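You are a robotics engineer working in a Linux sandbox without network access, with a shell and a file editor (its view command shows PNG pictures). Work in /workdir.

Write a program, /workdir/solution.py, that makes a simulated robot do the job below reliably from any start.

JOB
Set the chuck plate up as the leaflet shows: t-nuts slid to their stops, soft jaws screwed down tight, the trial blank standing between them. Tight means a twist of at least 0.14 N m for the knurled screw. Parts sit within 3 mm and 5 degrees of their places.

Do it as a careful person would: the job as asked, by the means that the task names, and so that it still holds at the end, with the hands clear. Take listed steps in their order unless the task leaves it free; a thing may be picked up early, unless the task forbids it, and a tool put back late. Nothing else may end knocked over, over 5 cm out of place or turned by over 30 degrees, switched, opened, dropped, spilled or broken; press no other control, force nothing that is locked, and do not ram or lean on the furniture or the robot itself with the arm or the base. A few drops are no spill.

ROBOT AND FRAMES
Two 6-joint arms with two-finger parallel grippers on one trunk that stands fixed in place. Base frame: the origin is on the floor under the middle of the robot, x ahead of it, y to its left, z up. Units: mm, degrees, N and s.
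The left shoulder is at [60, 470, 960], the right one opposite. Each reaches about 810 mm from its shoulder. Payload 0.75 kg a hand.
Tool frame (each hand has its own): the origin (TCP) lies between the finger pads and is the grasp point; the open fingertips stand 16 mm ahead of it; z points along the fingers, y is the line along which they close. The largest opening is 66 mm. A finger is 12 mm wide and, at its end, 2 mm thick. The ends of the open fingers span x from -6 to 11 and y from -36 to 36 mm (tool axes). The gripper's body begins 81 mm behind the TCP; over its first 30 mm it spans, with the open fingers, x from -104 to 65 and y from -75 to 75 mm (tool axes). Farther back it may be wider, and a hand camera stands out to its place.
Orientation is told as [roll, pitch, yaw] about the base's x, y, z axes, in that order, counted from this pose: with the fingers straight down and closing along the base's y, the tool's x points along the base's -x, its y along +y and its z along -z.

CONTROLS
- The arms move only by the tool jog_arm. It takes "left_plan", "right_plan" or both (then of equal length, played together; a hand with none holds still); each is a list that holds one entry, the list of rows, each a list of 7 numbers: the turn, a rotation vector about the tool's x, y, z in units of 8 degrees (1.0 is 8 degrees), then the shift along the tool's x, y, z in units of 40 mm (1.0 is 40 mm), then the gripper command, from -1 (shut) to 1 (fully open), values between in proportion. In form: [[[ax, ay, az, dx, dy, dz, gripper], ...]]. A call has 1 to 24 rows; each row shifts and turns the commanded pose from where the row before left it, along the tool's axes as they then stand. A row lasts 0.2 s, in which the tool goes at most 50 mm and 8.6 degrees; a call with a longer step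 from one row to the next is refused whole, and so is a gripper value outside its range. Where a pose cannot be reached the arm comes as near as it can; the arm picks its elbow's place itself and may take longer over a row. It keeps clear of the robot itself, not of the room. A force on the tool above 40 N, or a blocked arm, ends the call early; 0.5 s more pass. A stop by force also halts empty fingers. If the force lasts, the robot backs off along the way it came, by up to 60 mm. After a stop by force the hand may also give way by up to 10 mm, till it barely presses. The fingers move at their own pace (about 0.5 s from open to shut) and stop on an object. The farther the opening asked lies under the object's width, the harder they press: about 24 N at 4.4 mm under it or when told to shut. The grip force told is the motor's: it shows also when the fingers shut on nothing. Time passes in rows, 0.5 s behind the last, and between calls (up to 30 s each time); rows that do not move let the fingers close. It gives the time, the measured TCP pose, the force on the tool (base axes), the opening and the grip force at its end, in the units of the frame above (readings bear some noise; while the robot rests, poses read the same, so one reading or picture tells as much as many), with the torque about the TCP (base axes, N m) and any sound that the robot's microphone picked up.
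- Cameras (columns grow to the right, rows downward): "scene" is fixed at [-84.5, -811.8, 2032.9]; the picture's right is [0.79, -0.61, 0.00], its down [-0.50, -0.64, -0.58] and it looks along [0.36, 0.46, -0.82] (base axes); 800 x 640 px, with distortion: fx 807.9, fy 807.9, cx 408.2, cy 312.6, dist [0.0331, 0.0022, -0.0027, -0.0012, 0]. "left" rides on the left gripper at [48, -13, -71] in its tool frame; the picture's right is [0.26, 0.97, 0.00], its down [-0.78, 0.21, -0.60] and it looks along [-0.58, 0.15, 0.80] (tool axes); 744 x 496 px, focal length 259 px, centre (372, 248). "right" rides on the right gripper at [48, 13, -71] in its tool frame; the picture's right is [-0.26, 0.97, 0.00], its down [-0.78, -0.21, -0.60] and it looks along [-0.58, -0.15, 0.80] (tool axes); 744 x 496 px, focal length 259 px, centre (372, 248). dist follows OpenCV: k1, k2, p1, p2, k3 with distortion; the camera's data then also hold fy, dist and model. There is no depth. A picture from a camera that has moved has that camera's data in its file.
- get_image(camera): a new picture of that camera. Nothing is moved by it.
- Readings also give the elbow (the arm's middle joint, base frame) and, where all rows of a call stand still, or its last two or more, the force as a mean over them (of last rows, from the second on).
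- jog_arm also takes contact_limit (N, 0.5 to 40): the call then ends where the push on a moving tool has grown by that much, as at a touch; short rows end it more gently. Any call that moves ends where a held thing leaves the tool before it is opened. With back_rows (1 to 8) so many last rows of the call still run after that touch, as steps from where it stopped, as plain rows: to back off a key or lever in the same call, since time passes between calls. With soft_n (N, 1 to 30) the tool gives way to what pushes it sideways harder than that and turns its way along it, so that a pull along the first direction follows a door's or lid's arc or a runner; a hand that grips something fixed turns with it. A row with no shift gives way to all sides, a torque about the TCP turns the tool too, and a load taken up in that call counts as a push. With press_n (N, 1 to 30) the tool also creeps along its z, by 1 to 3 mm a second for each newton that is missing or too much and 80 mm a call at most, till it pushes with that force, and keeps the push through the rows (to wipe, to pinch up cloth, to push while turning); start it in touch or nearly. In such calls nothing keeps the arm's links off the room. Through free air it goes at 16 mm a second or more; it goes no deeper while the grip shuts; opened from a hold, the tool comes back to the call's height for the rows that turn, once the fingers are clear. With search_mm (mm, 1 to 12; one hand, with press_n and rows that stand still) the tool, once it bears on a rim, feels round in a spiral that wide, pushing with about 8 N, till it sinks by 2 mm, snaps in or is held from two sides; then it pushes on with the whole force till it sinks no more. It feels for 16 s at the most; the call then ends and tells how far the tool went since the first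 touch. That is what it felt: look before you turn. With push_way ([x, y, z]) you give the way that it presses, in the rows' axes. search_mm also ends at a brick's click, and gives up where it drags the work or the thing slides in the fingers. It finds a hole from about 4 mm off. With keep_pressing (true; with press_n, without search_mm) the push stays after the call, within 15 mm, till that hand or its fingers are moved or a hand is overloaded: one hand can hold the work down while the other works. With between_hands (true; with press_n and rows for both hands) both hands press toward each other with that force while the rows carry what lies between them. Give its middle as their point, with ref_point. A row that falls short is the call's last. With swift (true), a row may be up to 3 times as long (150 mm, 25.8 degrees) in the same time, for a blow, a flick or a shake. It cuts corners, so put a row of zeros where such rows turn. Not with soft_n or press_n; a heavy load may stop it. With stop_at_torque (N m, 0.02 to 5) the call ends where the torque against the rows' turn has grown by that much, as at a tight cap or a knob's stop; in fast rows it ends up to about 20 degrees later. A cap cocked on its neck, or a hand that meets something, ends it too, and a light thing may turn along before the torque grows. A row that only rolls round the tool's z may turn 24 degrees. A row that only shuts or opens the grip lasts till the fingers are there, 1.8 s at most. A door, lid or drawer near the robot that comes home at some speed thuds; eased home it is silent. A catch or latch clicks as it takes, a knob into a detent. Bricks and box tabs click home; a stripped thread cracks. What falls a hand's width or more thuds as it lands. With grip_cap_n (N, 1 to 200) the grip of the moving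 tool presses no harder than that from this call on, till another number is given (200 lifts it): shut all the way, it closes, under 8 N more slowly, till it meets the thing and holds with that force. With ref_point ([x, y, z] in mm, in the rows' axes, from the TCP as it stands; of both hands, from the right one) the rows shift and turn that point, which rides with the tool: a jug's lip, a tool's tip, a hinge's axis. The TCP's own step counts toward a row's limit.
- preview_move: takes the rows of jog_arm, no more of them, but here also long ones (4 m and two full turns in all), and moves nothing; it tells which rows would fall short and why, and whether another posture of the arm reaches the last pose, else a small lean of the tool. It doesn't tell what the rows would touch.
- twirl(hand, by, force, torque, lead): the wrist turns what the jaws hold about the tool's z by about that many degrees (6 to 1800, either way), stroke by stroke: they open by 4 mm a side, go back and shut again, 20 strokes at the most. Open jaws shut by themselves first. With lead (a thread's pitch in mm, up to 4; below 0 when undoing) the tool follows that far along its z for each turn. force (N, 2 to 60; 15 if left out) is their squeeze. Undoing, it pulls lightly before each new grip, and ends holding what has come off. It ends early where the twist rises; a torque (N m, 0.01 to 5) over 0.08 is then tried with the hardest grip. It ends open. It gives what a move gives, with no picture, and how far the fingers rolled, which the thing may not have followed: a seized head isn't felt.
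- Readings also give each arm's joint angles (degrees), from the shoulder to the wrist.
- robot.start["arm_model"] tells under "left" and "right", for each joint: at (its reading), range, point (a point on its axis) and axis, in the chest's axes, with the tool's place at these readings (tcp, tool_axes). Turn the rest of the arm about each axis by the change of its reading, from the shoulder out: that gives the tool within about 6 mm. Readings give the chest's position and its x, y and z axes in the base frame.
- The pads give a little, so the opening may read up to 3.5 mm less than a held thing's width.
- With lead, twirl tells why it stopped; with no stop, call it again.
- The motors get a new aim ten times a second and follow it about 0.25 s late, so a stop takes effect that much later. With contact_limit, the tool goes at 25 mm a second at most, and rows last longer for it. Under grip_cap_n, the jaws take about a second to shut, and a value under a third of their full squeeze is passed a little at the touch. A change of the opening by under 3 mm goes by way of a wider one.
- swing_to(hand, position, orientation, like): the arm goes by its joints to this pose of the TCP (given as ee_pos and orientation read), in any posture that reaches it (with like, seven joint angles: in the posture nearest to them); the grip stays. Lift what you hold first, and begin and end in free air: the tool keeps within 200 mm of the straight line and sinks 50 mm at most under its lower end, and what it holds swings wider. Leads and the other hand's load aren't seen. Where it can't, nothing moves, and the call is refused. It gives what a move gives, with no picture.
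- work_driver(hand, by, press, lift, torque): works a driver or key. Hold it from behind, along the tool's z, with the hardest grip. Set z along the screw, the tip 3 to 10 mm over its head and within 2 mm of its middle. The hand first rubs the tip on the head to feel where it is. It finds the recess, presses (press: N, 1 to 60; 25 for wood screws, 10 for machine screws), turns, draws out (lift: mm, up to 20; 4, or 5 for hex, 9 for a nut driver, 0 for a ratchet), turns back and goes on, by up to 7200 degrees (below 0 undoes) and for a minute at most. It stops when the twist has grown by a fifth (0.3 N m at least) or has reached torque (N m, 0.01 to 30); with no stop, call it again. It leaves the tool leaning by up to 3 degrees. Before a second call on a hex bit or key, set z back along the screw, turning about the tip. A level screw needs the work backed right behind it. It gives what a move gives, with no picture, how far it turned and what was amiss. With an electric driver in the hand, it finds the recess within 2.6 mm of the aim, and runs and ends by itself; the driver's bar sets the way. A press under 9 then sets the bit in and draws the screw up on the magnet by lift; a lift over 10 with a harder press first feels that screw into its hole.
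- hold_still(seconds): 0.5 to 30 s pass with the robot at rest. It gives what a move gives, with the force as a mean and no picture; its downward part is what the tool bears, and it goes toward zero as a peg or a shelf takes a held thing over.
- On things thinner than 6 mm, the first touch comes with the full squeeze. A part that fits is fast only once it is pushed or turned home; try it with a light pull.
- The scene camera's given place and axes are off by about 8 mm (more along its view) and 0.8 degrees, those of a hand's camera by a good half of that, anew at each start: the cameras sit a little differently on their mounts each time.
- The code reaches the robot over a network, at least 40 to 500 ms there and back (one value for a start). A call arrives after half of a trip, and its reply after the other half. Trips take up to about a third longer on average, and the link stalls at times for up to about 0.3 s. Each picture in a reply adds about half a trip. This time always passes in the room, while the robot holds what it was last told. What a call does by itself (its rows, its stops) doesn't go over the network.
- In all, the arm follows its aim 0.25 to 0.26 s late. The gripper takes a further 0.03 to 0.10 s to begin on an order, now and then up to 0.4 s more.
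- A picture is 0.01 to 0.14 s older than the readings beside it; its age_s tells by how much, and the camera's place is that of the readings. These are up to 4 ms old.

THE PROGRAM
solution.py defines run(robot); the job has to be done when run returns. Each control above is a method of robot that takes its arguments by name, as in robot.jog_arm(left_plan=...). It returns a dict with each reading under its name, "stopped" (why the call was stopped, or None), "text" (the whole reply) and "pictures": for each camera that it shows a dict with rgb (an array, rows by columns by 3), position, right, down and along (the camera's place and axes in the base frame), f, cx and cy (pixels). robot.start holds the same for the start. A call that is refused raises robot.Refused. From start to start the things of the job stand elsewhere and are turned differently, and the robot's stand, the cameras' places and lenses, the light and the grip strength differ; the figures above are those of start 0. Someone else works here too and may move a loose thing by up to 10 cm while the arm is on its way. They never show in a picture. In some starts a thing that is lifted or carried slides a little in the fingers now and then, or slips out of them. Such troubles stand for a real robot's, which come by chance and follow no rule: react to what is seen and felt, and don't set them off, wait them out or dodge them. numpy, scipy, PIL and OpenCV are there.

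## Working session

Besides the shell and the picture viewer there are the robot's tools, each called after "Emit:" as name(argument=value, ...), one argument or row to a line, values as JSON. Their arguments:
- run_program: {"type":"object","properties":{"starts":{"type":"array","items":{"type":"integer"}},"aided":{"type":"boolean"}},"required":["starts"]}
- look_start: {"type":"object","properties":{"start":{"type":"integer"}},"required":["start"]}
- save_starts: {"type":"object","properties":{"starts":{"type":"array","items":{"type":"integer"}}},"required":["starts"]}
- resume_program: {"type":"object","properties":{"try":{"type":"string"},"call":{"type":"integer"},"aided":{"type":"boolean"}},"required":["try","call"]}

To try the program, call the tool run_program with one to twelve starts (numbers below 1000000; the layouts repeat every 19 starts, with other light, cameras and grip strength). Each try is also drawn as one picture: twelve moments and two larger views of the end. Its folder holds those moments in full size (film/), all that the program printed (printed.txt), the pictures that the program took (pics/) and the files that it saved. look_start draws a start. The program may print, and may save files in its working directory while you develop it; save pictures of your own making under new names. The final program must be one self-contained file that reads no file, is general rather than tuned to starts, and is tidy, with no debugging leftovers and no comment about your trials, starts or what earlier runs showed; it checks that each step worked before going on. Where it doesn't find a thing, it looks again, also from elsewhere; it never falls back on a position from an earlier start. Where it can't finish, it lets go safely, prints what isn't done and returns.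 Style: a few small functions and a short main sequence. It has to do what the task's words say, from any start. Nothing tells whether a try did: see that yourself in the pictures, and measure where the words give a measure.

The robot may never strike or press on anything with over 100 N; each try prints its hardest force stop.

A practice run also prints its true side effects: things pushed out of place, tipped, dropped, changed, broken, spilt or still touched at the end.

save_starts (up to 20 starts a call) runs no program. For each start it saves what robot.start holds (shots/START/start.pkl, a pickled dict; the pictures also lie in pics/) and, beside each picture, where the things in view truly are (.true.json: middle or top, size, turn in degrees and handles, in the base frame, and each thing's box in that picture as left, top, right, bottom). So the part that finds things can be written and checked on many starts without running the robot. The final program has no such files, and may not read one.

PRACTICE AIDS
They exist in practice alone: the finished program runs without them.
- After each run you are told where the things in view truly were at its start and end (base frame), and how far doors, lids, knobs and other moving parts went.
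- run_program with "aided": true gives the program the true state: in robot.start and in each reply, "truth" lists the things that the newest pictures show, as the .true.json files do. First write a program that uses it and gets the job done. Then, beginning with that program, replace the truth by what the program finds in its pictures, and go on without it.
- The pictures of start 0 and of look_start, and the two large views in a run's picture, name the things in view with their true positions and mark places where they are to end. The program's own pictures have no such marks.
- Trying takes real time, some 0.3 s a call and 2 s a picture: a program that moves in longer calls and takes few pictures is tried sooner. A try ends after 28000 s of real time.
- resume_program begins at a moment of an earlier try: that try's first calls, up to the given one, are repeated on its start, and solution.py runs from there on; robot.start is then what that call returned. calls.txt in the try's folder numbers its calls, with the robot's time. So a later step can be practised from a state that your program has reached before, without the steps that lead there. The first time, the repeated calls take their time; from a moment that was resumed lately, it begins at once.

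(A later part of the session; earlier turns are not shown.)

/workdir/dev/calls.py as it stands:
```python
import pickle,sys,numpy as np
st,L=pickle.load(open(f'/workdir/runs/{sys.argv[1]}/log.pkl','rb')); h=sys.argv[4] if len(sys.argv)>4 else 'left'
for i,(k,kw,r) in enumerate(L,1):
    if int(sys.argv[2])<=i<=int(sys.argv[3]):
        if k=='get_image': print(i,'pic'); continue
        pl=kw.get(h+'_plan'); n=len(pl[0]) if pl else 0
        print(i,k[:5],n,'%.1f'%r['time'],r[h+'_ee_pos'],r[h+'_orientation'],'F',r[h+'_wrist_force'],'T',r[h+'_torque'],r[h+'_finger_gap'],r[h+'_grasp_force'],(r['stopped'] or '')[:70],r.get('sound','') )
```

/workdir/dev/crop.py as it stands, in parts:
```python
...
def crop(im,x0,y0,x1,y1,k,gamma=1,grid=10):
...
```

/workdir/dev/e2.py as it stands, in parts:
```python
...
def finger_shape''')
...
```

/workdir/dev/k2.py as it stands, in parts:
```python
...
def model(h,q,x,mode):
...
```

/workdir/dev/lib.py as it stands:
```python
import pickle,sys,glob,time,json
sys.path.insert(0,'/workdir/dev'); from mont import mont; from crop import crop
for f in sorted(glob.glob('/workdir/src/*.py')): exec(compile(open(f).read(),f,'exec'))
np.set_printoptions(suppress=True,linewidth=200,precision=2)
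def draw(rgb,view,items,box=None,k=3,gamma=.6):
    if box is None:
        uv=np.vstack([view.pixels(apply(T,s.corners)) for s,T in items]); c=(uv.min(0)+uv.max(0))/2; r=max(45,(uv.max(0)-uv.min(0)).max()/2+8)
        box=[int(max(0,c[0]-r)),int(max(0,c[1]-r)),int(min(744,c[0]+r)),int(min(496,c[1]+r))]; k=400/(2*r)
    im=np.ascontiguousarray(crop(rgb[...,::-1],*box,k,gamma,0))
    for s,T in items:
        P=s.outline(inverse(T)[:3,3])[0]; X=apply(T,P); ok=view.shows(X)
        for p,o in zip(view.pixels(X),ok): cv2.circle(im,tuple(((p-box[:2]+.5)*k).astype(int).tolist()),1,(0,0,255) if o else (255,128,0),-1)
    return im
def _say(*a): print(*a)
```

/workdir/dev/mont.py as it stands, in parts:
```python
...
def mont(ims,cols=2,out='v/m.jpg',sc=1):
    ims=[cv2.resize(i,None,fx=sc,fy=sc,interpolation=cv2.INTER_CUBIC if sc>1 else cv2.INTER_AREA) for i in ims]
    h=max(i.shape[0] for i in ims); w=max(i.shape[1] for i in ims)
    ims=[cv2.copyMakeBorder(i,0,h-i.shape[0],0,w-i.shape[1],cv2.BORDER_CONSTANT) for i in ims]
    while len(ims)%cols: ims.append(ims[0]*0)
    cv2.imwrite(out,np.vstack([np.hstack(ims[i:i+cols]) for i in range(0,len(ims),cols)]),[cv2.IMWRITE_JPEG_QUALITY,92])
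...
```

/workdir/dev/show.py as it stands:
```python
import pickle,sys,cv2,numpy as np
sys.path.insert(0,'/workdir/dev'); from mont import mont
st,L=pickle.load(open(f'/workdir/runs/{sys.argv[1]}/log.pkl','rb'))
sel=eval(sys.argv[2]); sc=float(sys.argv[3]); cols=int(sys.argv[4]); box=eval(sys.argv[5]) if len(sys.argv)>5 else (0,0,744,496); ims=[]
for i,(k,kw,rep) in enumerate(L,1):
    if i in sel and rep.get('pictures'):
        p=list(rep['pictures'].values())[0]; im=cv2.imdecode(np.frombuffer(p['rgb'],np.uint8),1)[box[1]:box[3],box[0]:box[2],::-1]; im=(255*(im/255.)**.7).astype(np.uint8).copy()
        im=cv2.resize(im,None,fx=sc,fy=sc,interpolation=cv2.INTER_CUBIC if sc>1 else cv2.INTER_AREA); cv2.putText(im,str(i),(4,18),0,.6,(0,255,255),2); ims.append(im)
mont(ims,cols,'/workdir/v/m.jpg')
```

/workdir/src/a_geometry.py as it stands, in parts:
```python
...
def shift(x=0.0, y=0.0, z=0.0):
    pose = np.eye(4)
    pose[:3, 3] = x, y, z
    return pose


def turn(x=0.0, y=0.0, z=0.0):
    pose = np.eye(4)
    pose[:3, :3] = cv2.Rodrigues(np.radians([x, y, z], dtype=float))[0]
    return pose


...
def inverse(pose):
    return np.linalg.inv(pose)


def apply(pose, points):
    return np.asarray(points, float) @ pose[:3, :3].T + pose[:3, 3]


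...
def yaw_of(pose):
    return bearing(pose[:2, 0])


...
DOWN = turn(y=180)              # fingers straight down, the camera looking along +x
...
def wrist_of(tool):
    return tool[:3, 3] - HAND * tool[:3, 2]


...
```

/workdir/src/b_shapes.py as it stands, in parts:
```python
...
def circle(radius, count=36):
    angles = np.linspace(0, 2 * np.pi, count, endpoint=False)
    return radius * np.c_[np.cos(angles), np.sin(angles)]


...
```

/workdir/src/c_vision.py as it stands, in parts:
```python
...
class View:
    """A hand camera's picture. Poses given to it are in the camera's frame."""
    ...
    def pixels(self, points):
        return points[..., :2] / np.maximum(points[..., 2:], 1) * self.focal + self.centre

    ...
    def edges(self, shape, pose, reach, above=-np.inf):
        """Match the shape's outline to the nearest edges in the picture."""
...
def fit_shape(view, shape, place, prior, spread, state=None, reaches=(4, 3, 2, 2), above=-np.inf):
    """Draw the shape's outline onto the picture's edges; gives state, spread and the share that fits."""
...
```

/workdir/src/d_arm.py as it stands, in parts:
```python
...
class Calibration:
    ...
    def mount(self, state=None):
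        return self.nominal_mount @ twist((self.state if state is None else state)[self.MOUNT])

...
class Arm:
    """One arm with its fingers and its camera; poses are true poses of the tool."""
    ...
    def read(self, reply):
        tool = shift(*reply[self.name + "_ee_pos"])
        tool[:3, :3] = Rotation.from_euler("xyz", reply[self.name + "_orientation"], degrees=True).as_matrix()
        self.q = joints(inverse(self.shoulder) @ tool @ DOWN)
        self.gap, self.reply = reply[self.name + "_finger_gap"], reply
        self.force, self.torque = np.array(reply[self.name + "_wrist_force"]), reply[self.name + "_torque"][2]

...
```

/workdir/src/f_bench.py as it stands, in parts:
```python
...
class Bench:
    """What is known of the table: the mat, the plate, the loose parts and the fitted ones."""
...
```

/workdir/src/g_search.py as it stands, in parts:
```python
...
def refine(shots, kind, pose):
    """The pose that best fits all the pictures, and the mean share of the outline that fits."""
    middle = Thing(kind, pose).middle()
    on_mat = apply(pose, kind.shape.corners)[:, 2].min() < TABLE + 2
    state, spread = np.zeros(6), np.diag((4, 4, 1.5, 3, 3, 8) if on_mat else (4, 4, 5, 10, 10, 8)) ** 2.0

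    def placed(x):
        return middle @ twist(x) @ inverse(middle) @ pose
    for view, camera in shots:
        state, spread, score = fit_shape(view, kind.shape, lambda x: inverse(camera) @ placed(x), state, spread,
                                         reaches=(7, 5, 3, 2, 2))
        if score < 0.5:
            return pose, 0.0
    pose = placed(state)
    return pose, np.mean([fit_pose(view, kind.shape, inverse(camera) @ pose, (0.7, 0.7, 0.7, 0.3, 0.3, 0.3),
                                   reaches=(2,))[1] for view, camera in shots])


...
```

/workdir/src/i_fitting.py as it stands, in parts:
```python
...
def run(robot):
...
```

View /workdir/v/m.jpg

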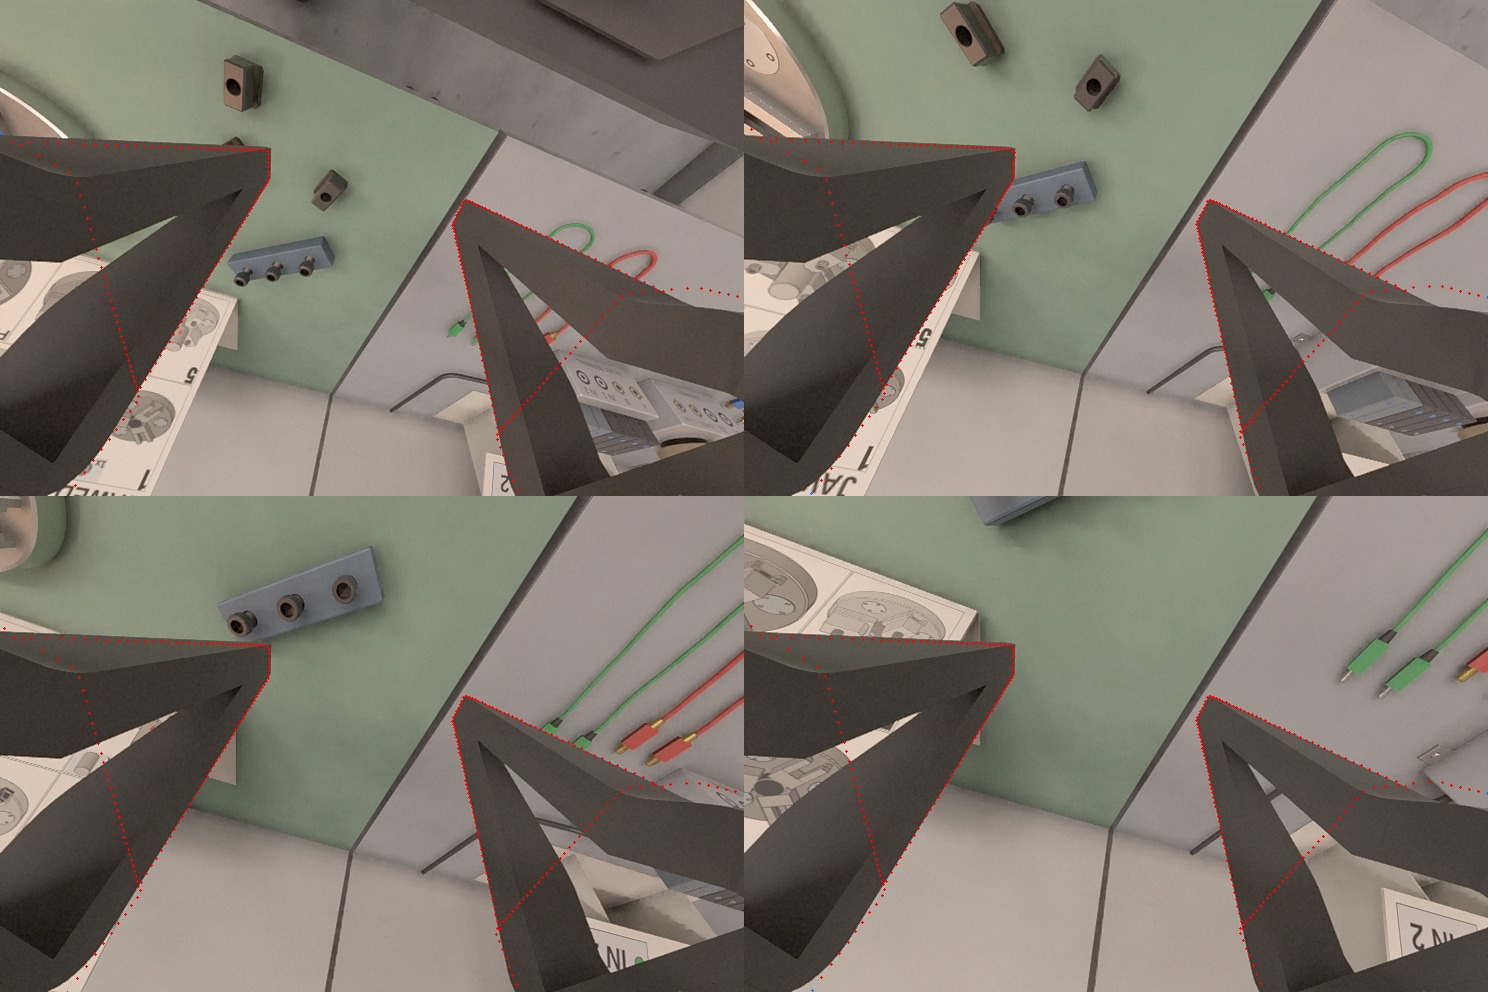

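```bash
cd /workdir/dev; cat > t6.py <<'E'
from lib import *
st,L=pickle.load(open('/workdir/runs/024_start11/log.pkl','rb'))
class R: start=st
def pic(rep):
    p=dict(list(rep['pictures'].values())[0]); p['rgb']=cv2.imdecode(np.frombuffer(p['rgb'],np.uint8),1); return p
a=Arm(R,'left'); p=pic(L[8][2]); v=View(p); m=a.model
state, spread, score = fit_shape(v, finger_shape(66), lambda x: inverse(m.mount(x)), m.state, m.spread, reaches=(28, 20, 12, 8, 4, 2, 2), above=-28)
T=inverse(m.mount(state)); M=v.edges(finger_shape(66),T,2,-28)
im=np.ascontiguousarray(crop(p['rgb'][...,::-1],40,110,660,420,2.4,.6,0))
for P,w,px in zip(v.pixels(apply(T,M.points)),M.weight/M.weight.max(),M.pixels):
    cv2.circle(im,tuple(((P-(40,110)+.5)*2.4).astype(int).tolist()),2,(0,255,0) if w>.5 and np.linalg.norm(P-px)<.7 else (0,0,255),-1)
cv2.imwrite('/workdir/v/m.jpg',im)
for s in range(19):
    R.start=pickle.load(open(f'/workdir/shots/{s}/start.pkl','rb')); out=[]
    for n in 'left','right':
        a=Arm(R,n); v=View(R.start['pictures'][n]); m=a.model
        state, spread, score = fit_shape(v, finger_shape(66), lambda x: inverse(m.mount(x)), m.state, m.spread, reaches=(28, 20, 12, 8, 4, 2, 2), above=-28)
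        out+=['%.2f'%score,state[15:18].round(1)]
    print(s,*out)
E
python3 t6.py
```

```text
0 0.96 [-1.9  0.7 -5.3] 0.95 [ 1.8 -2.   4.5]
1 0.97 [ 0.6 -1.2 -0. ] 0.96 [-0.3 -1.6 -0.7]
2 0.99 [-1.7  2.7  2.6] 0.96 [-6.7 -3.7  0.8]
3 0.95 [5.7 3.2 0.3] 0.94 [ 1.1 -2.2  4.6]
4 0.95 [ 2.7 -5.   0.9] 0.93 [-0.1 -0.4  8.3]
5 0.98 [ 0.1 -1.3 -3.1] 0.99 [0.5 1.8 3.4]
6 0.95 [ 3.   2.5 -2.8] 0.47 [ 1.5  6.3 -9.3]
7 0.95 [-0.4  0.8  3.9] 0.96 [-3.5  1.8  6.6]
8 0.96 [-3.1 -0.1  4.7] 0.44 [ 2.9 -0.1 14.3]
9 0.97 [-2.   4.3  3. ] 0.98 [1.6 0.9 6.2]
10 0.94 [ 0.5 -1.4 -0.3] 0.97 [-2.2 -3.  11.7]
11 0.68 [2.4 4.5 8.4] 0.97 [ 0.3 -3.8  4.8]
12 0.94 [-4.4 -2.6 -4.9] 0.92 [ 1.9 -1.4  4.5]
13 0.97 [ 2.  -2.1 -6. ] 0.96 [-1.8 -3.8  8.1]
14 0.97 [-0.9 -1.9  1.2] 0.98 [-3.9 -4.4  5.5]
15 0.93 [-0.6 -2.7 -5.4] 0.96 [ 0.6 -0.7 -7.3]
16 0.96 [-5.1  1.4 -5.7] 0.94 [ 2.4 -0.5 -0.3]
17 0.98 [ 2.5 -1.2  2.2] 0.98 [ 1.  -0.5 -8.5]
18 0.96 [ 3.9 -3.2 -6.1] 0.98 [-2.2  6.3 -3.1]
```

View /workdir/v/m.jpg

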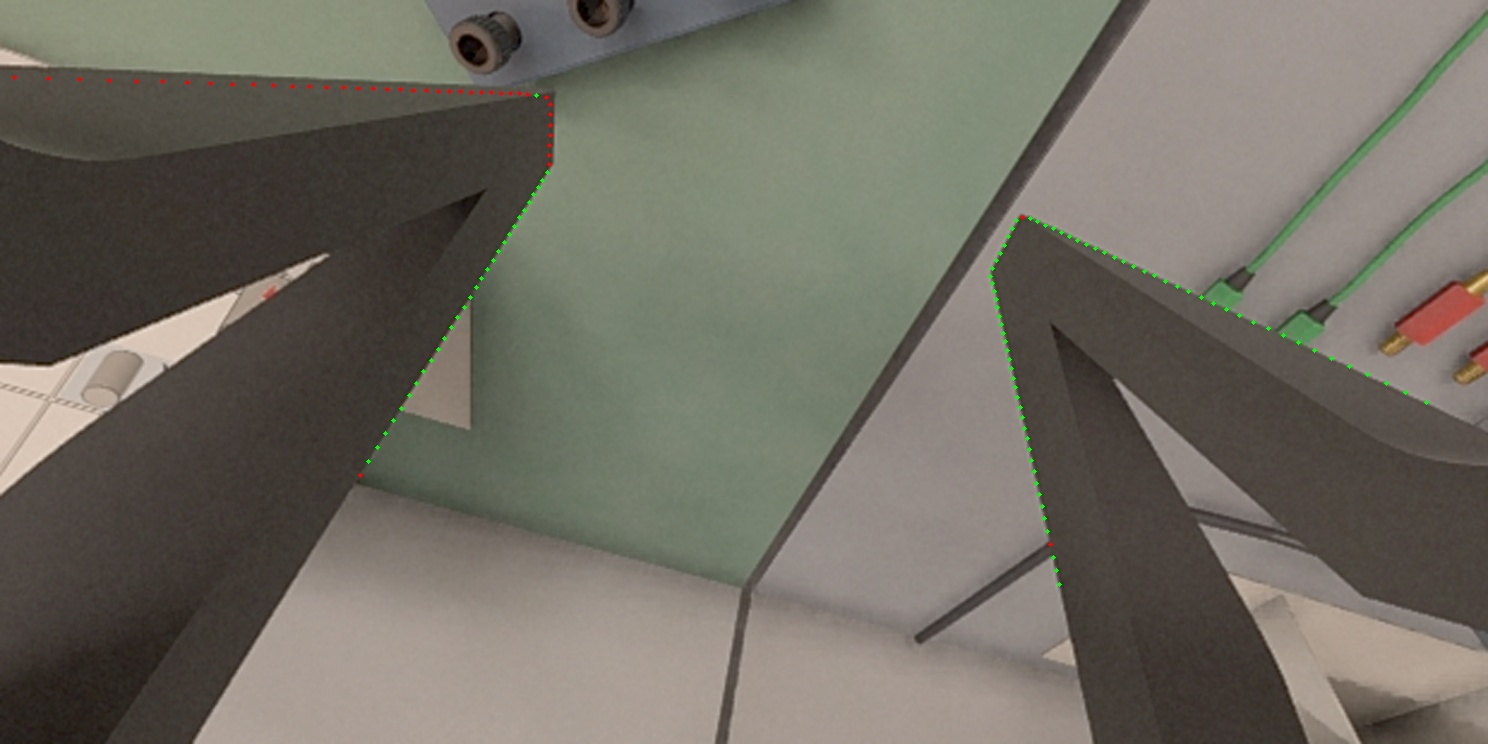

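```bash
cd /workdir/dev; cat > t6.py <<'E'
from lib import *
st,L=pickle.load(open('/workdir/runs/024_start11/log.pkl','rb'))
class R: start=st
def pic(rep):
    p=dict(list(rep['pictures'].values())[0]); p['rgb']=cv2.imdecode(np.frombuffer(p['rgb'],np.uint8),1); return p
a=Arm(R,'left'); p=pic(L[8][2]); v=View(p); m=a.model
print(p['f'],p['cx'],p['cy'],a.gap,L[7][2]['left_finger_gap'])
for k in 1,3:
  S=m.spread.copy(); S[18:21,18:21]*=k*k
  for reaches in (28, 20, 12, 8, 4, 2, 2),(28,28,20,20,12,12,8,8,6,6,4,4,2,2):
    state, spread, score = fit_shape(v, finger_shape(66), lambda x: inverse(m.mount(x)), m.state, S, reaches=reaches, above=-28)
    print(k,score,state[15:21])
    state, spread, score = fit_shape(v, finger_shape(66), lambda x: inverse(m.mount(x)), m.state, S, state, reaches=(8,8,6,6,4,2,2), above=-28)
    print(' ',score,state[15:21])
E
python3 t6.py
```

```text
259.3 372.0 248.0 65.9 65.9
1 0.7097982608326378 [ 2.38  4.5   8.34 -0.18 -0.21  0.16]
  0.972372256685895 [ 1.67  4.88  7.85 -0.28  0.11 -0.27]
1 0.9723331865112365 [ 1.67  4.88  7.85 -0.28  0.11 -0.27]
  0.9723628841287868 [ 1.67  4.88  7.85 -0.28  0.11 -0.27]
3 0.685378294916653 [ 6.03  2.41  9.97 -0.77 -2.13  1.5 ]
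  0.7118300420025995 [ 4.5   3.52  9.09 -0.44 -1.36  0.78]
3 0.9767110335044518 [ 1.53  4.74  7.85 -0.39  0.19 -0.28]
  0.9767458676223545 [ 1.53  4.74  7.85 -0.39  0.19 -0.28]
```

```bash
cd /workdir/dev; python3 - <<'E'
import pickle
st,L=pickle.load(open('/workdir/runs/024_start6/log.pkl','rb'))
for i in 145,146,150,153,154:
    print(i,L[i-1][2]['text'][:900].replace('\n',' | '));print()
import re,collections
c=collections.Counter()
print(L[144][2].keys())
E
python3 - <<'E'
import pickle,re,collections,glob
for r in sorted(glob.glob('/workdir/runs/024_start1*')+glob.glob('/workdir/runs/023_*')):
    st,L=pickle.load(open(r+'/log.pkl','rb')); c=collections.Counter()
    for i,(k,kw,rep) in enumerate(L,1):
        if k!='get_image':
            t=rep['text'].split('\n')[0]; c[re.sub(r'[-\d.]+','#',t)[:230]]+=1
    print(r); [print('  ',n,t) for t,n in c.most_common()]
E
```

```text
145 time: 244.7 | left_ee_pos: [220.0, 304.5, 785.7] | left_orientation: [1.1, -2.7, -63.5] | left_wrist_force: [-1.0, 1.9, -2.1] | left_torque: [-0.05, -0.07, 0.0] | left_finger_gap: 17.6 | left_grasp_force: 32.9 | left_joint angles: [46.2, 5.1, 0.0, 148.3, -0.6, 23.7, -16.8] | left_elbow: [120.2, 407.7, 1253.9] | left hand out of reach, approached as far as the arm can: row 14 (row 14: the arm would meet the robot's body; short by 4.0 mm and 0.0 degrees) | right_ee_pos: [306.7, -407.0, 982.2] | right_orientation: [7.7, 1.1, -3.4] | right_wrist_force: [-0.3, 0.0, -0.4] | right_torque: [-0.03, 0.04, -0.01] | right_finger_gap: 66.1 | right_grasp_force: 0.1 | right_joint angles: [8.3, -18.0, 0.0, 124.2, 8.1, 73.6, 9.4] | right_elbow: [24.1, -474.9, 1264.1] | left joints allow a turn about the tool's z of: [160.0, 0.0] | chest position: [0.1, -0.3, 960.1] | chest axes: [[1.0, 0.0, 0.0], [0.0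, 1.0, 0.0], [0.0, 0.0, 1.0]]

146 time: 248.2 | left_ee_pos: [372.4, 346.6, 843.7] | left_orientation: [3.1, -0.2, -108.3] | left_wrist_force: [0.4, -0.4, -3.4] | left_torque: [-0.06, -0.06, 0.01] | left_finger_gap: 17.6 | left_grasp_force: 32.9 | left_joint angles: [21.5, 8.9, 0.0, 124.0, 0.0, 44.0, -86.8] | left_elbow: [158.0, 430.9, 1247.0] | right_ee_pos: [306.7, -407.0, 982.2] | right_orientation: [7.7, 1.1, -3.4] | right_wrist_force: [0.2, -0.1, -0.4] | right_torque: [0.01, -0.03, 0.02] | right_finger_gap: 66.1 | right_grasp_force: 0.0 | right_joint angles: [8.3, -18.0, 0.0, 124.2, 8.1, 73.6, 9.4] | right_elbow: [24.1, -474.9, 1264.1] | left joints allow a turn about the tool's z of: [80.0, -260.0] | chest position: [0.1, -0.3, 960.1] | chest axes: [[1.0, 0.0, 0.0], [0.0, 1.0, 0.0], [0.0, 0.0, 1.0]]

150 time: 260.9 | left_ee_pos: [309.4, 374.7, 808.6] | left_orientation: [2.4, -0.5, -106.8] | left_wrist_force: [-1.4, 0.8, -0.4] | left_torque: [0.0, 0.0, 0.05] | left_finger_gap: 17.6 | left_grasp_force: 33.0 | left_joint angles: [20.7, 5.1, 0.0, 139.8, 0.5, 32.7, -86.6] | left_elbow: [140.3, 440.0, 1253.9] | right_ee_pos: [306.7, -407.1, 982.2] | right_orientation: [7.7, 1.1, -3.4] | right_wrist_force: [0.0, 0.6, 0.5] | right_torque: [0.03, 0.03, 0.01] | right_finger_gap: 66.1 | right_grasp_force: 0.0 | right_joint angles: [8.2, -18.0, 0.0, 124.2, 8.1, 73.6, 9.4] | right_elbow: [24.1, -474.9, 1264.1] | left joints allow a turn about the tool's z of: [90.0, -260.0] | chest position: [0.1, -0.3, 960.1] | chest axes: [[1.0, 0.0, 0.0], [0.0, 1.0, 0.0], [0.0, 0.0, 1.0]]

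153 time: 264.9 | left_ee_pos: [235.8, 503.3, 827.5] | left_orientation: [2.4, -1.0, -87.6] | left_wrist_force: [2.6, 0.3, -2.6] | left_torque: [0.01, 0.05, 0.01] | left_finger_gap: 17.6 | left_grasp_force: 32.8 | left_joint angles: [-12.3, -13.1, 0.0, 155.9, 2.3, 35.1, -101.8] | left_elbow: [50.0, 468.0, 1265.9] | left hand out of reach, approached as far as the arm can: row 5 (row 5: the arm would meet the robot's body; short by 45.0 mm and 5.0 degrees) | right_ee_pos: [306.7, -407.0, 982.2] | right_orientation: [7.7, 1.1, -3.4] | right_wrist_force: [-0.2, -1.2, 0.7] | right_torque: [-0.01, 0.0, 0.02] | right_finger_gap: 66.1 | right_grasp_force: 0.0 | right_joint angles: [8.2, -18.0, 0.0, 124.2, 8.1, 73.6, 9.4] | right_elbow: [24.1, -474.9, 1264.1] | left joints allow a turn about the tool's z of: [0.0, -160.0] | chest position: [0.1, -0.3, 960.1] | chest axes: [[1.0, 0.0, 0.0], [0.0, 1.0, 0.0], [0.0, 0.0, 1.0]]

154 time: 270.4 | left_ee_pos: [474.8, 505.7, 906.2] | left_orientation: [2.2, 1.4, -107.8] | left_wrist_force: [0.2, -0.6, -3.9] | left_torque: [0.04, -0.09, 0.01] | left_finger_gap: 17.6 | left_grasp_force: 33.0 | left_joint angles: [-4.7, 15.2, 0.0, 100.1, -0.6, 62.2, -112.3] | left_elbow: [196.3, 481.0, 1234.0] | right_ee_pos: [306.7, -407.0, 982.2] | right_orientation: [7.7, 1.1, -3.4] | right_wrist_force: [0.1, 0.5, -0.3] | right_torque: [-0.02, -0.02, -0.01] | right_finger_gap: 66.1 | right_grasp_force: 0.0 | right_joint angles: [8.2, -18.0, 0.0, 124.2, 8.1, 73.6, 9.4] | right_elbow: [24.1, -474.9, 1264.1] | left joints allow a turn about the tool's z of: [60.0, -280.0] | chest position: [0.1, -0.3, 960.1] | chest axes: [[1.0, 0.0, 0.0], [0.0, 1.0, 0.0], [0.0, 0.0, 1.0]]

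dict_keys(['stopped', 'text', 'time', 'left_ee_pos', 'left_orientation', 'left_wrist_force', 'left_torque', 'left_finger_gap', 'left_grasp_force', 'left_joint angles', 'left_elbow', 'left hand out of reach, approached as far as the arm can', 'right_ee_pos', 'right_orientation', 'right_wrist_force', 'right_torque', 'right_finger_gap', 'right_grasp_force', 'right_joint angles', 'right_elbow', "left joints allow a turn about the tool's z of", 'chest position', 'chest axes', 'truth', 'pictures'])
/workdir/runs/023_start1
   656 time: #
/workdir/runs/023_start14
   648 time: #
/workdir/runs/023_start41
   647 time: #
/workdir/runs/023_start8
   709 time: #
/workdir/runs/024_start1
   721 time: #
/workdir/runs/024_start10
   837 time: #
/workdir/runs/024_start11
   100 time: #
/workdir/runs/024_start14
   686 time: #
/workdir/runs/024_start16
   611 time: #
```

```bash
cd /workdir; cp -r src src_v24; cd dev; cat > t7.py <<'E'
from lib import *
import re
for r in sorted(glob.glob('/workdir/runs/024_start*')+glob.glob('/workdir/runs/023_*')):
    st,L=pickle.load(open(r+'/log.pkl','rb')); n=0
    for i,(k,kw,rep) in enumerate(L,1):
        for key in rep:
            if 'out of reach' in key:
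                n+=1
                if n<6 or ('start6' in r and n<14):
                    h=key.split()[0]; prev=[x[2] for x in L[:i-1] if x[0]!='get_image'][-1]
                    T=shift(*prev[h+'_ee_pos']); T[:3,:3]=Rotation.from_euler('xyz',prev[h+'_orientation'],degrees=True).as_matrix(); T=T@DOWN
                    m=int(re.search(r'row (\d+)',str(rep[key])).group(1))
                    for row in kw[h+'_plan'][0][:m]: T=T@shift(*np.array(row[3:6])*40)@turn(*np.array(row[:3])*8)
                    print(r[-11:],i,h,str(rep[key])[:130],T[:3,3].round(),wrist_of(T).round(),round(yaw_of(T@DOWN)))
    print(r,n,[ (i,str(x[2]['stopped'])[:70]) for i,x in enumerate(L,1) if x[2].get('stopped') and 'torque' not in x[2]['stopped'] and 'twist' not in x[2]['stopped']][:6])
E
python3 t7.py; python3 calls.py 024_start10 372 386 left | cut -c1-150
```

```text
/workdir/runs/023_start1 0 []
/workdir/runs/023_start14 0 [(174, 'stopped in row 8 (left hand): the held thing left the tool; the comman')]
/workdir/runs/023_start41 0 [(147, 'stopped in row 11 (left hand): the held thing left the tool; the comma')]
/workdir/runs/023_start8 0 []
/workdir/runs/024_start1 0 []
/workdir/runs/024_start10 0 []
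/workdir/runs/024_start11 0 []
/workdir/runs/024_start14 0 [(343, 'stopped in row 12 (left hand): the held thing left the tool; the comma')]
/workdir/runs/024_start16 0 [(340, 'stopped in row 1 (left hand): the held thing left the tool; the comman')]
/024_start6 145 left row 14 (row 14: the arm would meet the robot's body; short by 4.0 mm and 0.0 degrees) [212. 298. 784.] [209. 306. 983.] -64
/024_start6 153 left row 5 (row 5: the arm would meet the robot's body; short by 45.0 mm and 5.0 degrees) [208. 550. 820.] [ 203.  550. 1019.] -82
/024_start6 5380 right row 1 (row 1: the arm is stretched; short by 7.0 mm and 2.0 degrees) [ 542. -102.  875.] [ 550. -130. 1073.] 0
/024_start6 5382 right row 1 (row 1: joint 2 at its end (1 is at the shoulder); short by 3.0 mm and 3.0 degrees) [ 540. -100.  869.] [ 551. -126. 1066.] -11
/024_start6 5384 right row 6 (row 6: the arm is stretched; short by 26.0 mm and 2.0 degrees) [ 663. -319.  866.] [ 653. -348. 1063.] -25
/024_start6 5385 right row 1 (row 1: the arm is stretched; short by 10.0 mm and 4.0 degrees) [ 656. -296.  869.] [ 648. -327. 1066.] -19
/024_start6 5387 right row 14 (row 14: joint 6 at its end (1 is at the shoulder); short by 13.0 mm and 4.0 degrees) [ 242. -295.  918.] [ 242. -290. 1117.] -136
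/024_start6 5405 right row 1 (row 1: joint 6 at its end (1 is at the shoulder); short by 11.0 mm and 9.0 degrees) [ 297. -225.  936.] [ 296. -224. 1136.] -135
/024_start6 5464 right row 7 (row 7: joint 6 at its end (1 is at the shoulder); short by 4.0 mm and 2.0 degrees) [ 250. -141.  944.] [ 240. -127. 1143.] -114
/024_start6 5466 right row 1 (row 1: joint 6 at its end (1 is at the shoulder); short by 20.0 mm and 7.0 degrees) [ 271. -148.  946.] [ 262. -133. 1145.] -120
/024_start6 5469 right row 3 (row 3: joint 6 at its end (1 is at the shoulder); short by 27.0 mm and 7.0 degrees) [ 263. -120.  941.] [ 257.  -94. 1139.] -119
/024_start6 5472 right row 1 (row 1: joint 6 at its end (1 is at the shoulder); short by 16.0 mm and 4.0 degrees) [ 263. -131.  939.] [ 258. -104. 1137.] -117
/024_start6 5475 right row 2 (row 2: joint 6 at its end (1 is at the shoulder); short by 7.0 mm and 2.0 degrees) [ 247. -130.  943.] [ 239.  -93. 1139.] -112
/workdir/runs/024_start6 99 [(157, 'stopped in row 16 (left hand): the held thing left the tool; the comma'), (5770, 'stopped in row 24 (right hand): the force on the tool passed its limit')]
372 jog_a 3 667.6 [362.9, -60.1, 796.5] [2.8, -16.9, -4.7] F [0.3, 0.1, 0.4] T [-0.01, 0.05, 0.02] 65.8 0.1  
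373 pic
374 jog_a 2 670.0 [362.7, -59.4, 795.3] [2.9, -16.9, -4.6] F [1.2, -0.3, 0.5] T [0.06, 0.04, 0.04] 50.8 0.1  
375 jog_a 2 671.3 [363.5, -61.2, 795.8] [2.4, -17.5, -4.3] F [3.4, -6.3, -1.1] T [0.04, 0.04, 0.02] 50.8 0.1  
376 jog_a 2 672.6 [363.5, -61.1, 797.6] [2.2, -17.6, -4.4] F [3.0, -6.1, -1.2] T [0.06, 0.04, 0.04] 50.8 0.1  
377 jog_a 2 673.8 [364.9, -59.9, 798.9] [1.8, -17.8, -4.3] F [2.5, -5.8, -1.6] T [0.06, 0.03, -0.01] 50.8 0.0  
378 jog_a 2 675.1 [362.1, -53.9, 786.8] [3.7, -16.8, -4.5] F [-1.2, 4.3, 0.7] T [-0.09, -0.03, 0.01] 50.8 0.1  
379 jog_a 3 676.5 [362.9, -58.4, 772.1] [2.6, -17.2, -4.7] F [-0.1, 0.5, 0.2] T [0.05, 0.06, -0.01] 50.8 0.1  
380 jog_a 2 677.8 [362.6, -60.4, 776.3] [2.0, -17.7, -4.4] F [1.7, -5.7, -1.9] T [0.04, 0.03, 0.01] 50.8 0.1  
381 jog_a 2 679.0 [360.7, -56.0, 769.9] [3.2, -17.2, -4.9] F [-0.6, 2.4, 0.7] T [0.01, 0.05, -0.04] 50.8 0.1  
382 jog_a 2 680.3 [364.8, -65.5, 782.4] [1.1, -18.2, -4.4] F [1.0, -0.3, -1.1] T [-0.07, -0.02, -0.03] 50.8 0.0  
383 jog_a 2 681.8 [366.4, -65.7, 784.0] [0.7, -18.3, -4.3] F [2.6, -4.3, 0.5] T [0.12, -0.01, 0.02] 34.8 23.9  
384 pic
385 jog_a 3 684.6 [367.9, -68.4, 805.3] [0.2, -18.6, -4.1] F [-0.2, -2.1, -4.1] T [-0.04, -0.06, -0.04] 34.8 23.5  
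386 jog_a 23 690.2 [407.7, 134.4, 872.5] [-0.3, -14.9, -87.2] F [3.5, -1.8, -3.1] T [0.04, 0.07, 0.0] 34.8 24.1  
```

```bash
cd /workdir/dev; python3 show.py 024_start16 '(348,349,351,353)' 1 2; python3 calls.py 024_start16 336 342 left | cut -c1-150;  cat > replay.py <<'E'
# replay.py SRC RUN call... : pickles the bench before these calls
import sys,glob,pickle,copy
for f in sorted(glob.glob(f'/workdir/{sys.argv[1]}/*.py')): exec(compile(open(f).read(),f,'exec'))
st,L=pickle.load(open(f'/workdir/runs/{sys.argv[2]}/log.pkl','rb')); at=[int(a) for a in sys.argv[3:]]
def _say(*a): pass
class Rb:
    start=st; n=0; truth=[]
    def __getattr__(s,k):
        def call(**kw):
            K,_,rep=L[s.n]; assert K==k,(s.n,K,k); s.n+=1; rep=dict(rep)
            if s.n in at:
                d=dict(mat=B.mat,plate=B.plate.pose,loose=[(t.kind.name,t.pose) for t in B.loose],blocks=[t.pose for t in B.blocks],fitted={(k.name,n):t.pose for (k,n),t in B.fitted.items()},
                   models={a.name:(a.model.state,a.model.spread,a.gap) for a in (B.left,B.right)})
                pickle.dump(d,open(f'/workdir/v/{sys.argv[2]}_{s.n}.pkl','wb'))
                if s.n==max(at): sys.exit()
            if rep.get('pictures'): rep['pictures']={c:{**p,'rgb':cv2.imdecode(np.frombuffer(p['rgb'],np.uint8),1)} for c,p in rep['pictures'].items()}
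            return rep
        return call
_i=Bench.__init__
def bi(s,r):
    global B; B=s; _i(s,r)
Bench.__init__=bi
_R=Rb(); run(_R)
E
(time python3 replay.py src_v24 024_start16 349) 2>&1 | grep real & (time python3 replay.py src_v24 024_start10 50 330) 2>&1 | grep real; wait
```

```text
336 jog_a 2 612.1 [298.5, -12.4, 774.6] [-1.5, -2.7, -24.7] F [1.6, 0.4, -1.4] T [0.01, 0.04, -0.01] 50.8 0.0  
337 jog_a 2 613.7 [300.2, -13.8, 775.3] [-1.8, -3.2, -24.6] F [1.2, -2.9, -0.2] T [0.05, 0.05, 0.02] 34.6 29.1  
338 pic
339 jog_a 4 616.8 [299.6, -13.5, 815.9] [-2.1, -3.2, -24.7] F [0.2, 0.2, -1.0] T [-0.06, -0.05, -0.03] 0.0 23.0  
340 jog_a 2 618.0 [299.6, -14.0, 816.2] [-2.2, -3.2, -24.7] F [0.0, -1.2, 0.0] T [0.07, 0.0, -0.04] 0.0 22.9 stopped in row 1 (left hand): the held th
341 jog_a 2 619.3 [301.3, -17.2, 827.3] [-3.0, -4.1, -24.4] F [0.4, 0.4, -1.9] T [-0.07, -0.01, -0.01] 0.0 22.9  
342 jog_a 2 620.9 [301.5, -17.7, 828.6] [-3.3, -4.1, -24.4] F [0.6, -1.2, -1.5] T [0.06, 0.0, 0.0] 15.8 0.1  
real	0m59.258s
real	0m59.992s
```

View /workdir/v/m.jpg

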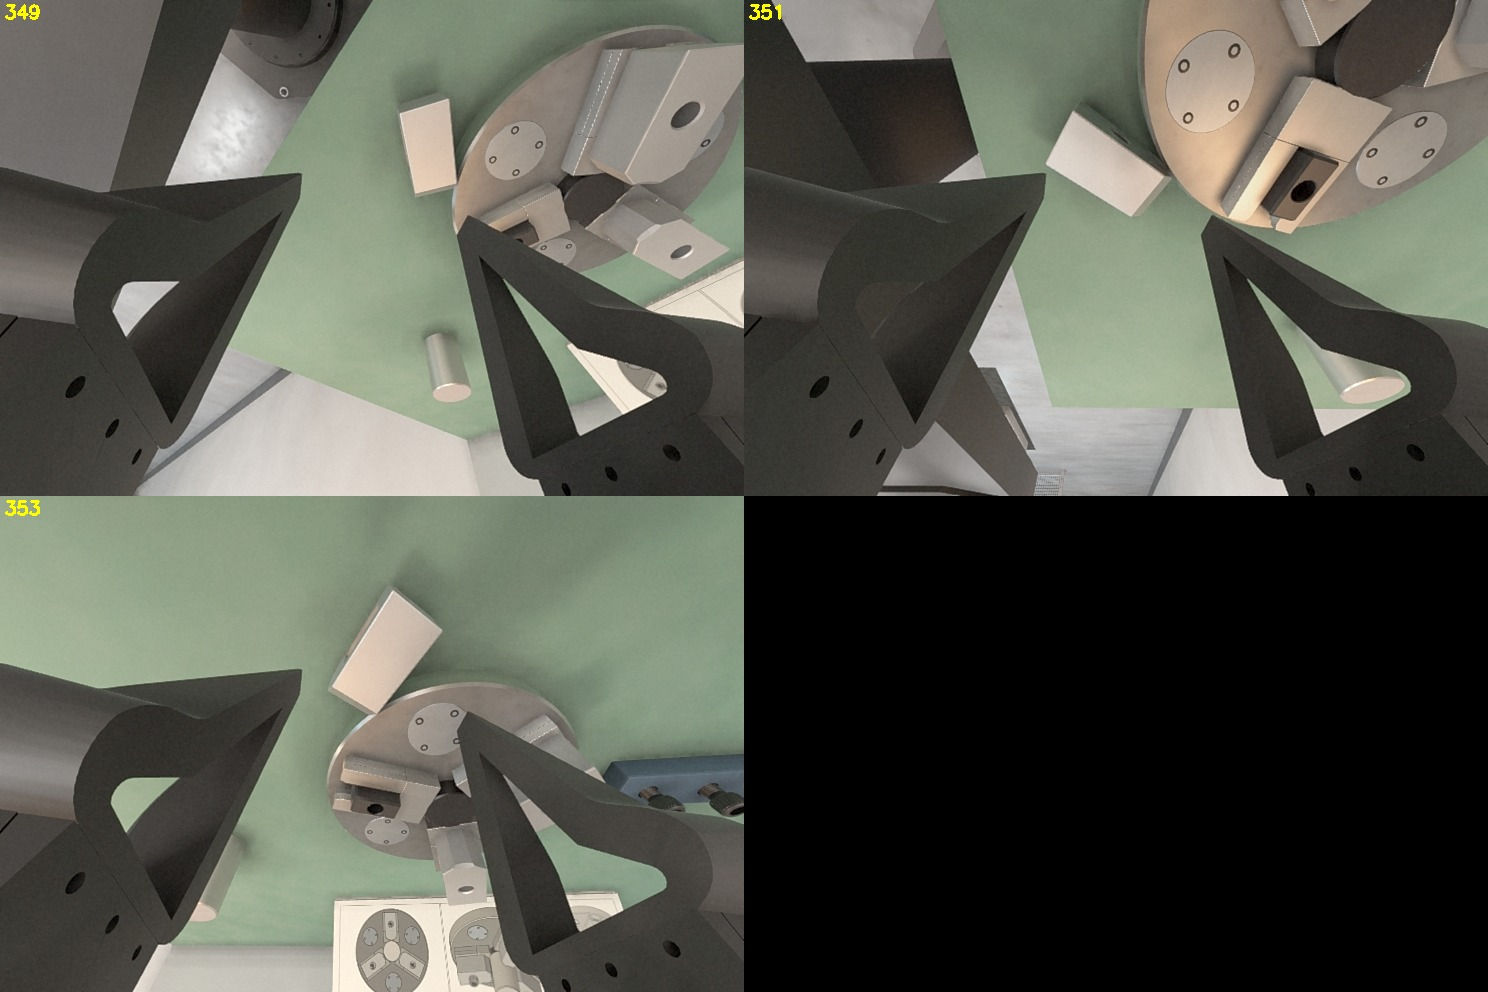

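```bash
cd /workdir/dev; cat jt.py | head -30; python3 jt.py 024_start10 370 384 left 2>&1 | cut -c1-200; python3 show.py 024_start10 '(326,328,330,340,373,384)' .66 3
```

```text
from lib import *
run,a,b=sys.argv[1],int(sys.argv[2]),int(sys.argv[3]); h=sys.argv[4] if len(sys.argv)>4 else 'left'
sh=shift(60,470 if h=='left' else -470,960)
def pose(p,o):
    t=shift(*p); t[:3,:3]=Rotation.from_euler('xyz',o,degrees=True).as_matrix(); return inverse(sh)@t@DOWN
st,L=pickle.load(open(f'/workdir/runs/{run}/log.pkl','rb')); aim=None
for i,(k,kw,r) in enumerate(L,1):
    if k=='swing_to' and kw['hand']==h: aim=pose(kw['position'],kw['orientation']); continue
    if k!='jog_arm' or h+'_plan' not in kw or aim is None: continue
    for row in kw[h+'_plan'][0]:
        row=np.array(row); aim=aim@shift(*row[3:6]*40)@turn(*row[:3]*8)
    p=pose(r[h+'_ee_pos'],r[h+'_orientation'])
    if a<=i<=b: print(i,'q',joints(p),'aim-q',joints(aim)-joints(p),'d',(aim-p)[:3,3],r[h+'_wrist_force'],r['text'][:150] if len(sys.argv)>5 else '')
    if r['stopped']: aim=p
370 q [-65.1   59.38  36.08  16.46  78.92 -63.21] aim-q [-0.35 -0.29 -1.82  0.03  0.85  0.32] d [-1.14 -5.76 13.08] [-2.2, 3.8, 0.7] 
372 q [-65.46  62.65  38.43  16.79  73.68 -65.18] aim-q [-0.31 -1.33  1.15  0.28 -0.63 -0.46] d [-1.82 -2.2   8.27] [0.3, 0.1, 0.4] 
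374 q [-65.47  62.62  38.73  16.86  73.55 -65.38] aim-q [-0.3  -1.3   0.85  0.2  -0.49 -0.26] d [-1.62 -2.9   9.47] [1.2, -0.3, 0.5] 
375 q [-65.57  62.53  38.92  17.26  72.87 -65.94] aim-q [-0.22 -3.42  1.48 -0.05 -0.84 -0.07] d [-0.17 -6.37 28.51] [3.4, -6.3, -1.1] 
376 q [-65.56  62.01  39.61  17.28  72.44 -65.89] aim-q [ 0.17 -3.11  0.99 -0.03 -0.61 -0.15] d [ 3.76 -4.62 27.85] [3.0, -6.1, -1.2] 
377 q [-65.38  61.18  41.04  17.35  71.4  -66.02] aim-q [ 0.03 -2.48 -0.24 -0.06  0.23 -0.07] d [ 2.91 -5.89 27.69] [2.5, -5.8, -1.6] 
378 q [-65.4   62.36  40.91  17.29  72.48 -66.07] aim-q [-0.34 -0.95 -0.08  0.01  0.02 -0.01] d [-1.85 -4.58 10.44] [-1.2, 4.3, 0.7] 
379 q [-65.44  63.8   40.95  17.34  69.86 -66.38] aim-q [-0.33 -0.74  0.33  0.2  -0.36 -0.3 ] d [-1.73 -3.51  6.37] [-0.1, 0.5, 0.2] 
380 q [-65.61  63.21  41.41  17.61  69.38 -66.89] aim-q [-0.18 -2.69  0.07  0.04 -0.04  0.12] d [ 1.64 -8.   28.39] [1.7, -5.7, -1.9] 
381 q [-65.63  63.5   42.01  17.68  69.68 -66.7 ] aim-q [ 0.25 -0.63 -0.5  -0.04  0.45  0.34] d [ 3.46 -1.23  9.13] [-0.6, 2.4, 0.7] 
382 q [-65.61  63.43  39.85  17.57  69.62 -66.52] aim-q [ 0.29 -2.9   0.07 -0.31 -0.3   0.19] d [ 5.48 -6.92 30.71] [1.0, -0.3, -1.1] 
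383 q [-65.45  63.12  40.16  17.49  69.19 -66.43] aim-q [ 0.13 -2.6  -0.24 -0.23  0.14  0.1 ] d [ 3.88 -6.72 29.11] [2.6, -4.3, 0.5] 
```

View /workdir/v/m.jpg

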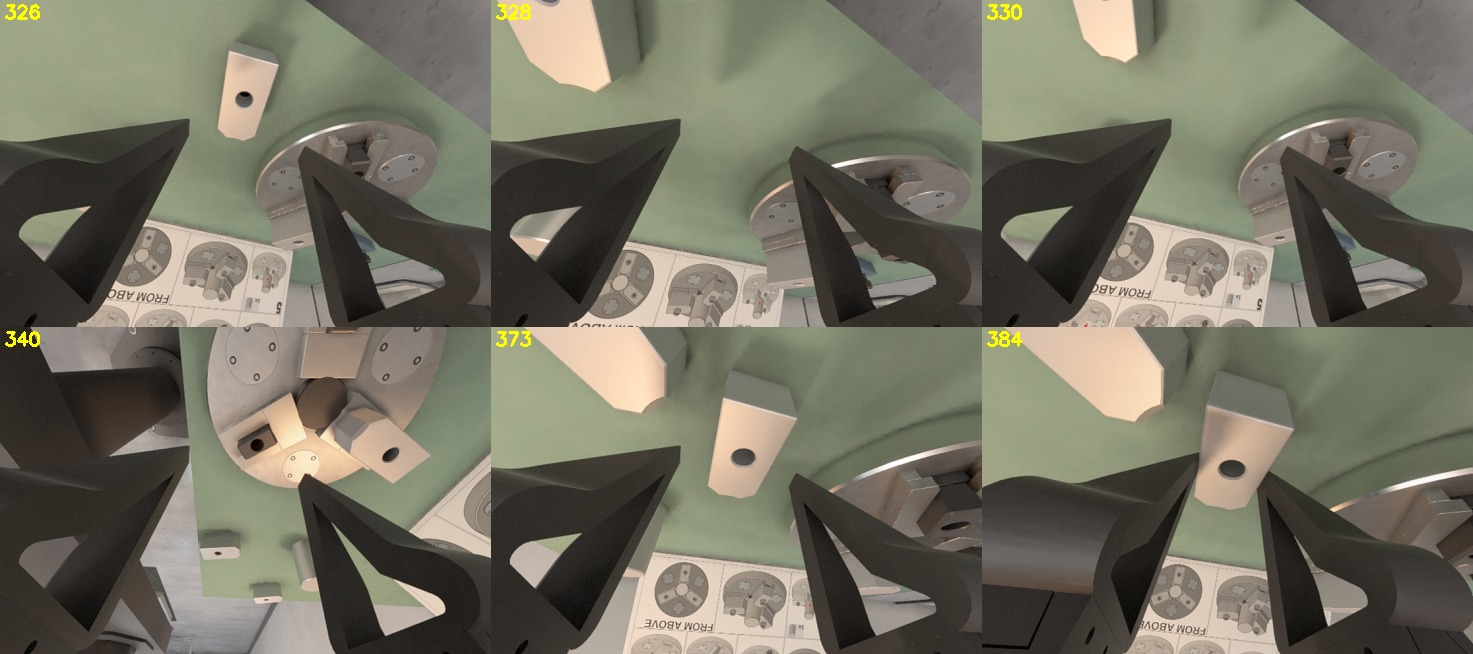

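```bash
cd /workdir/dev; cat > t8.py <<'E'
from lib import *
st,L=pickle.load(open('/workdir/runs/024_start16/log.pkl','rb'))
def im(i): return cv2.imdecode(np.frombuffer(list(L[i-1][2]['pictures'].values())[0]['rgb'],np.uint8),1)[...,::-1]
ims=[np.ascontiguousarray(crop(im(i),x-80,y-80,x+80,y+80,3,.8,0)) for i,x,y in ((349,428,148),(351,365,162),(353,385,155),(349,650,245),(357,365,162),(359,385,155))]
mont(ims,3,'/workdir/v/m.jpg')
E
python3 t8.py
```

```text
(no output)
```

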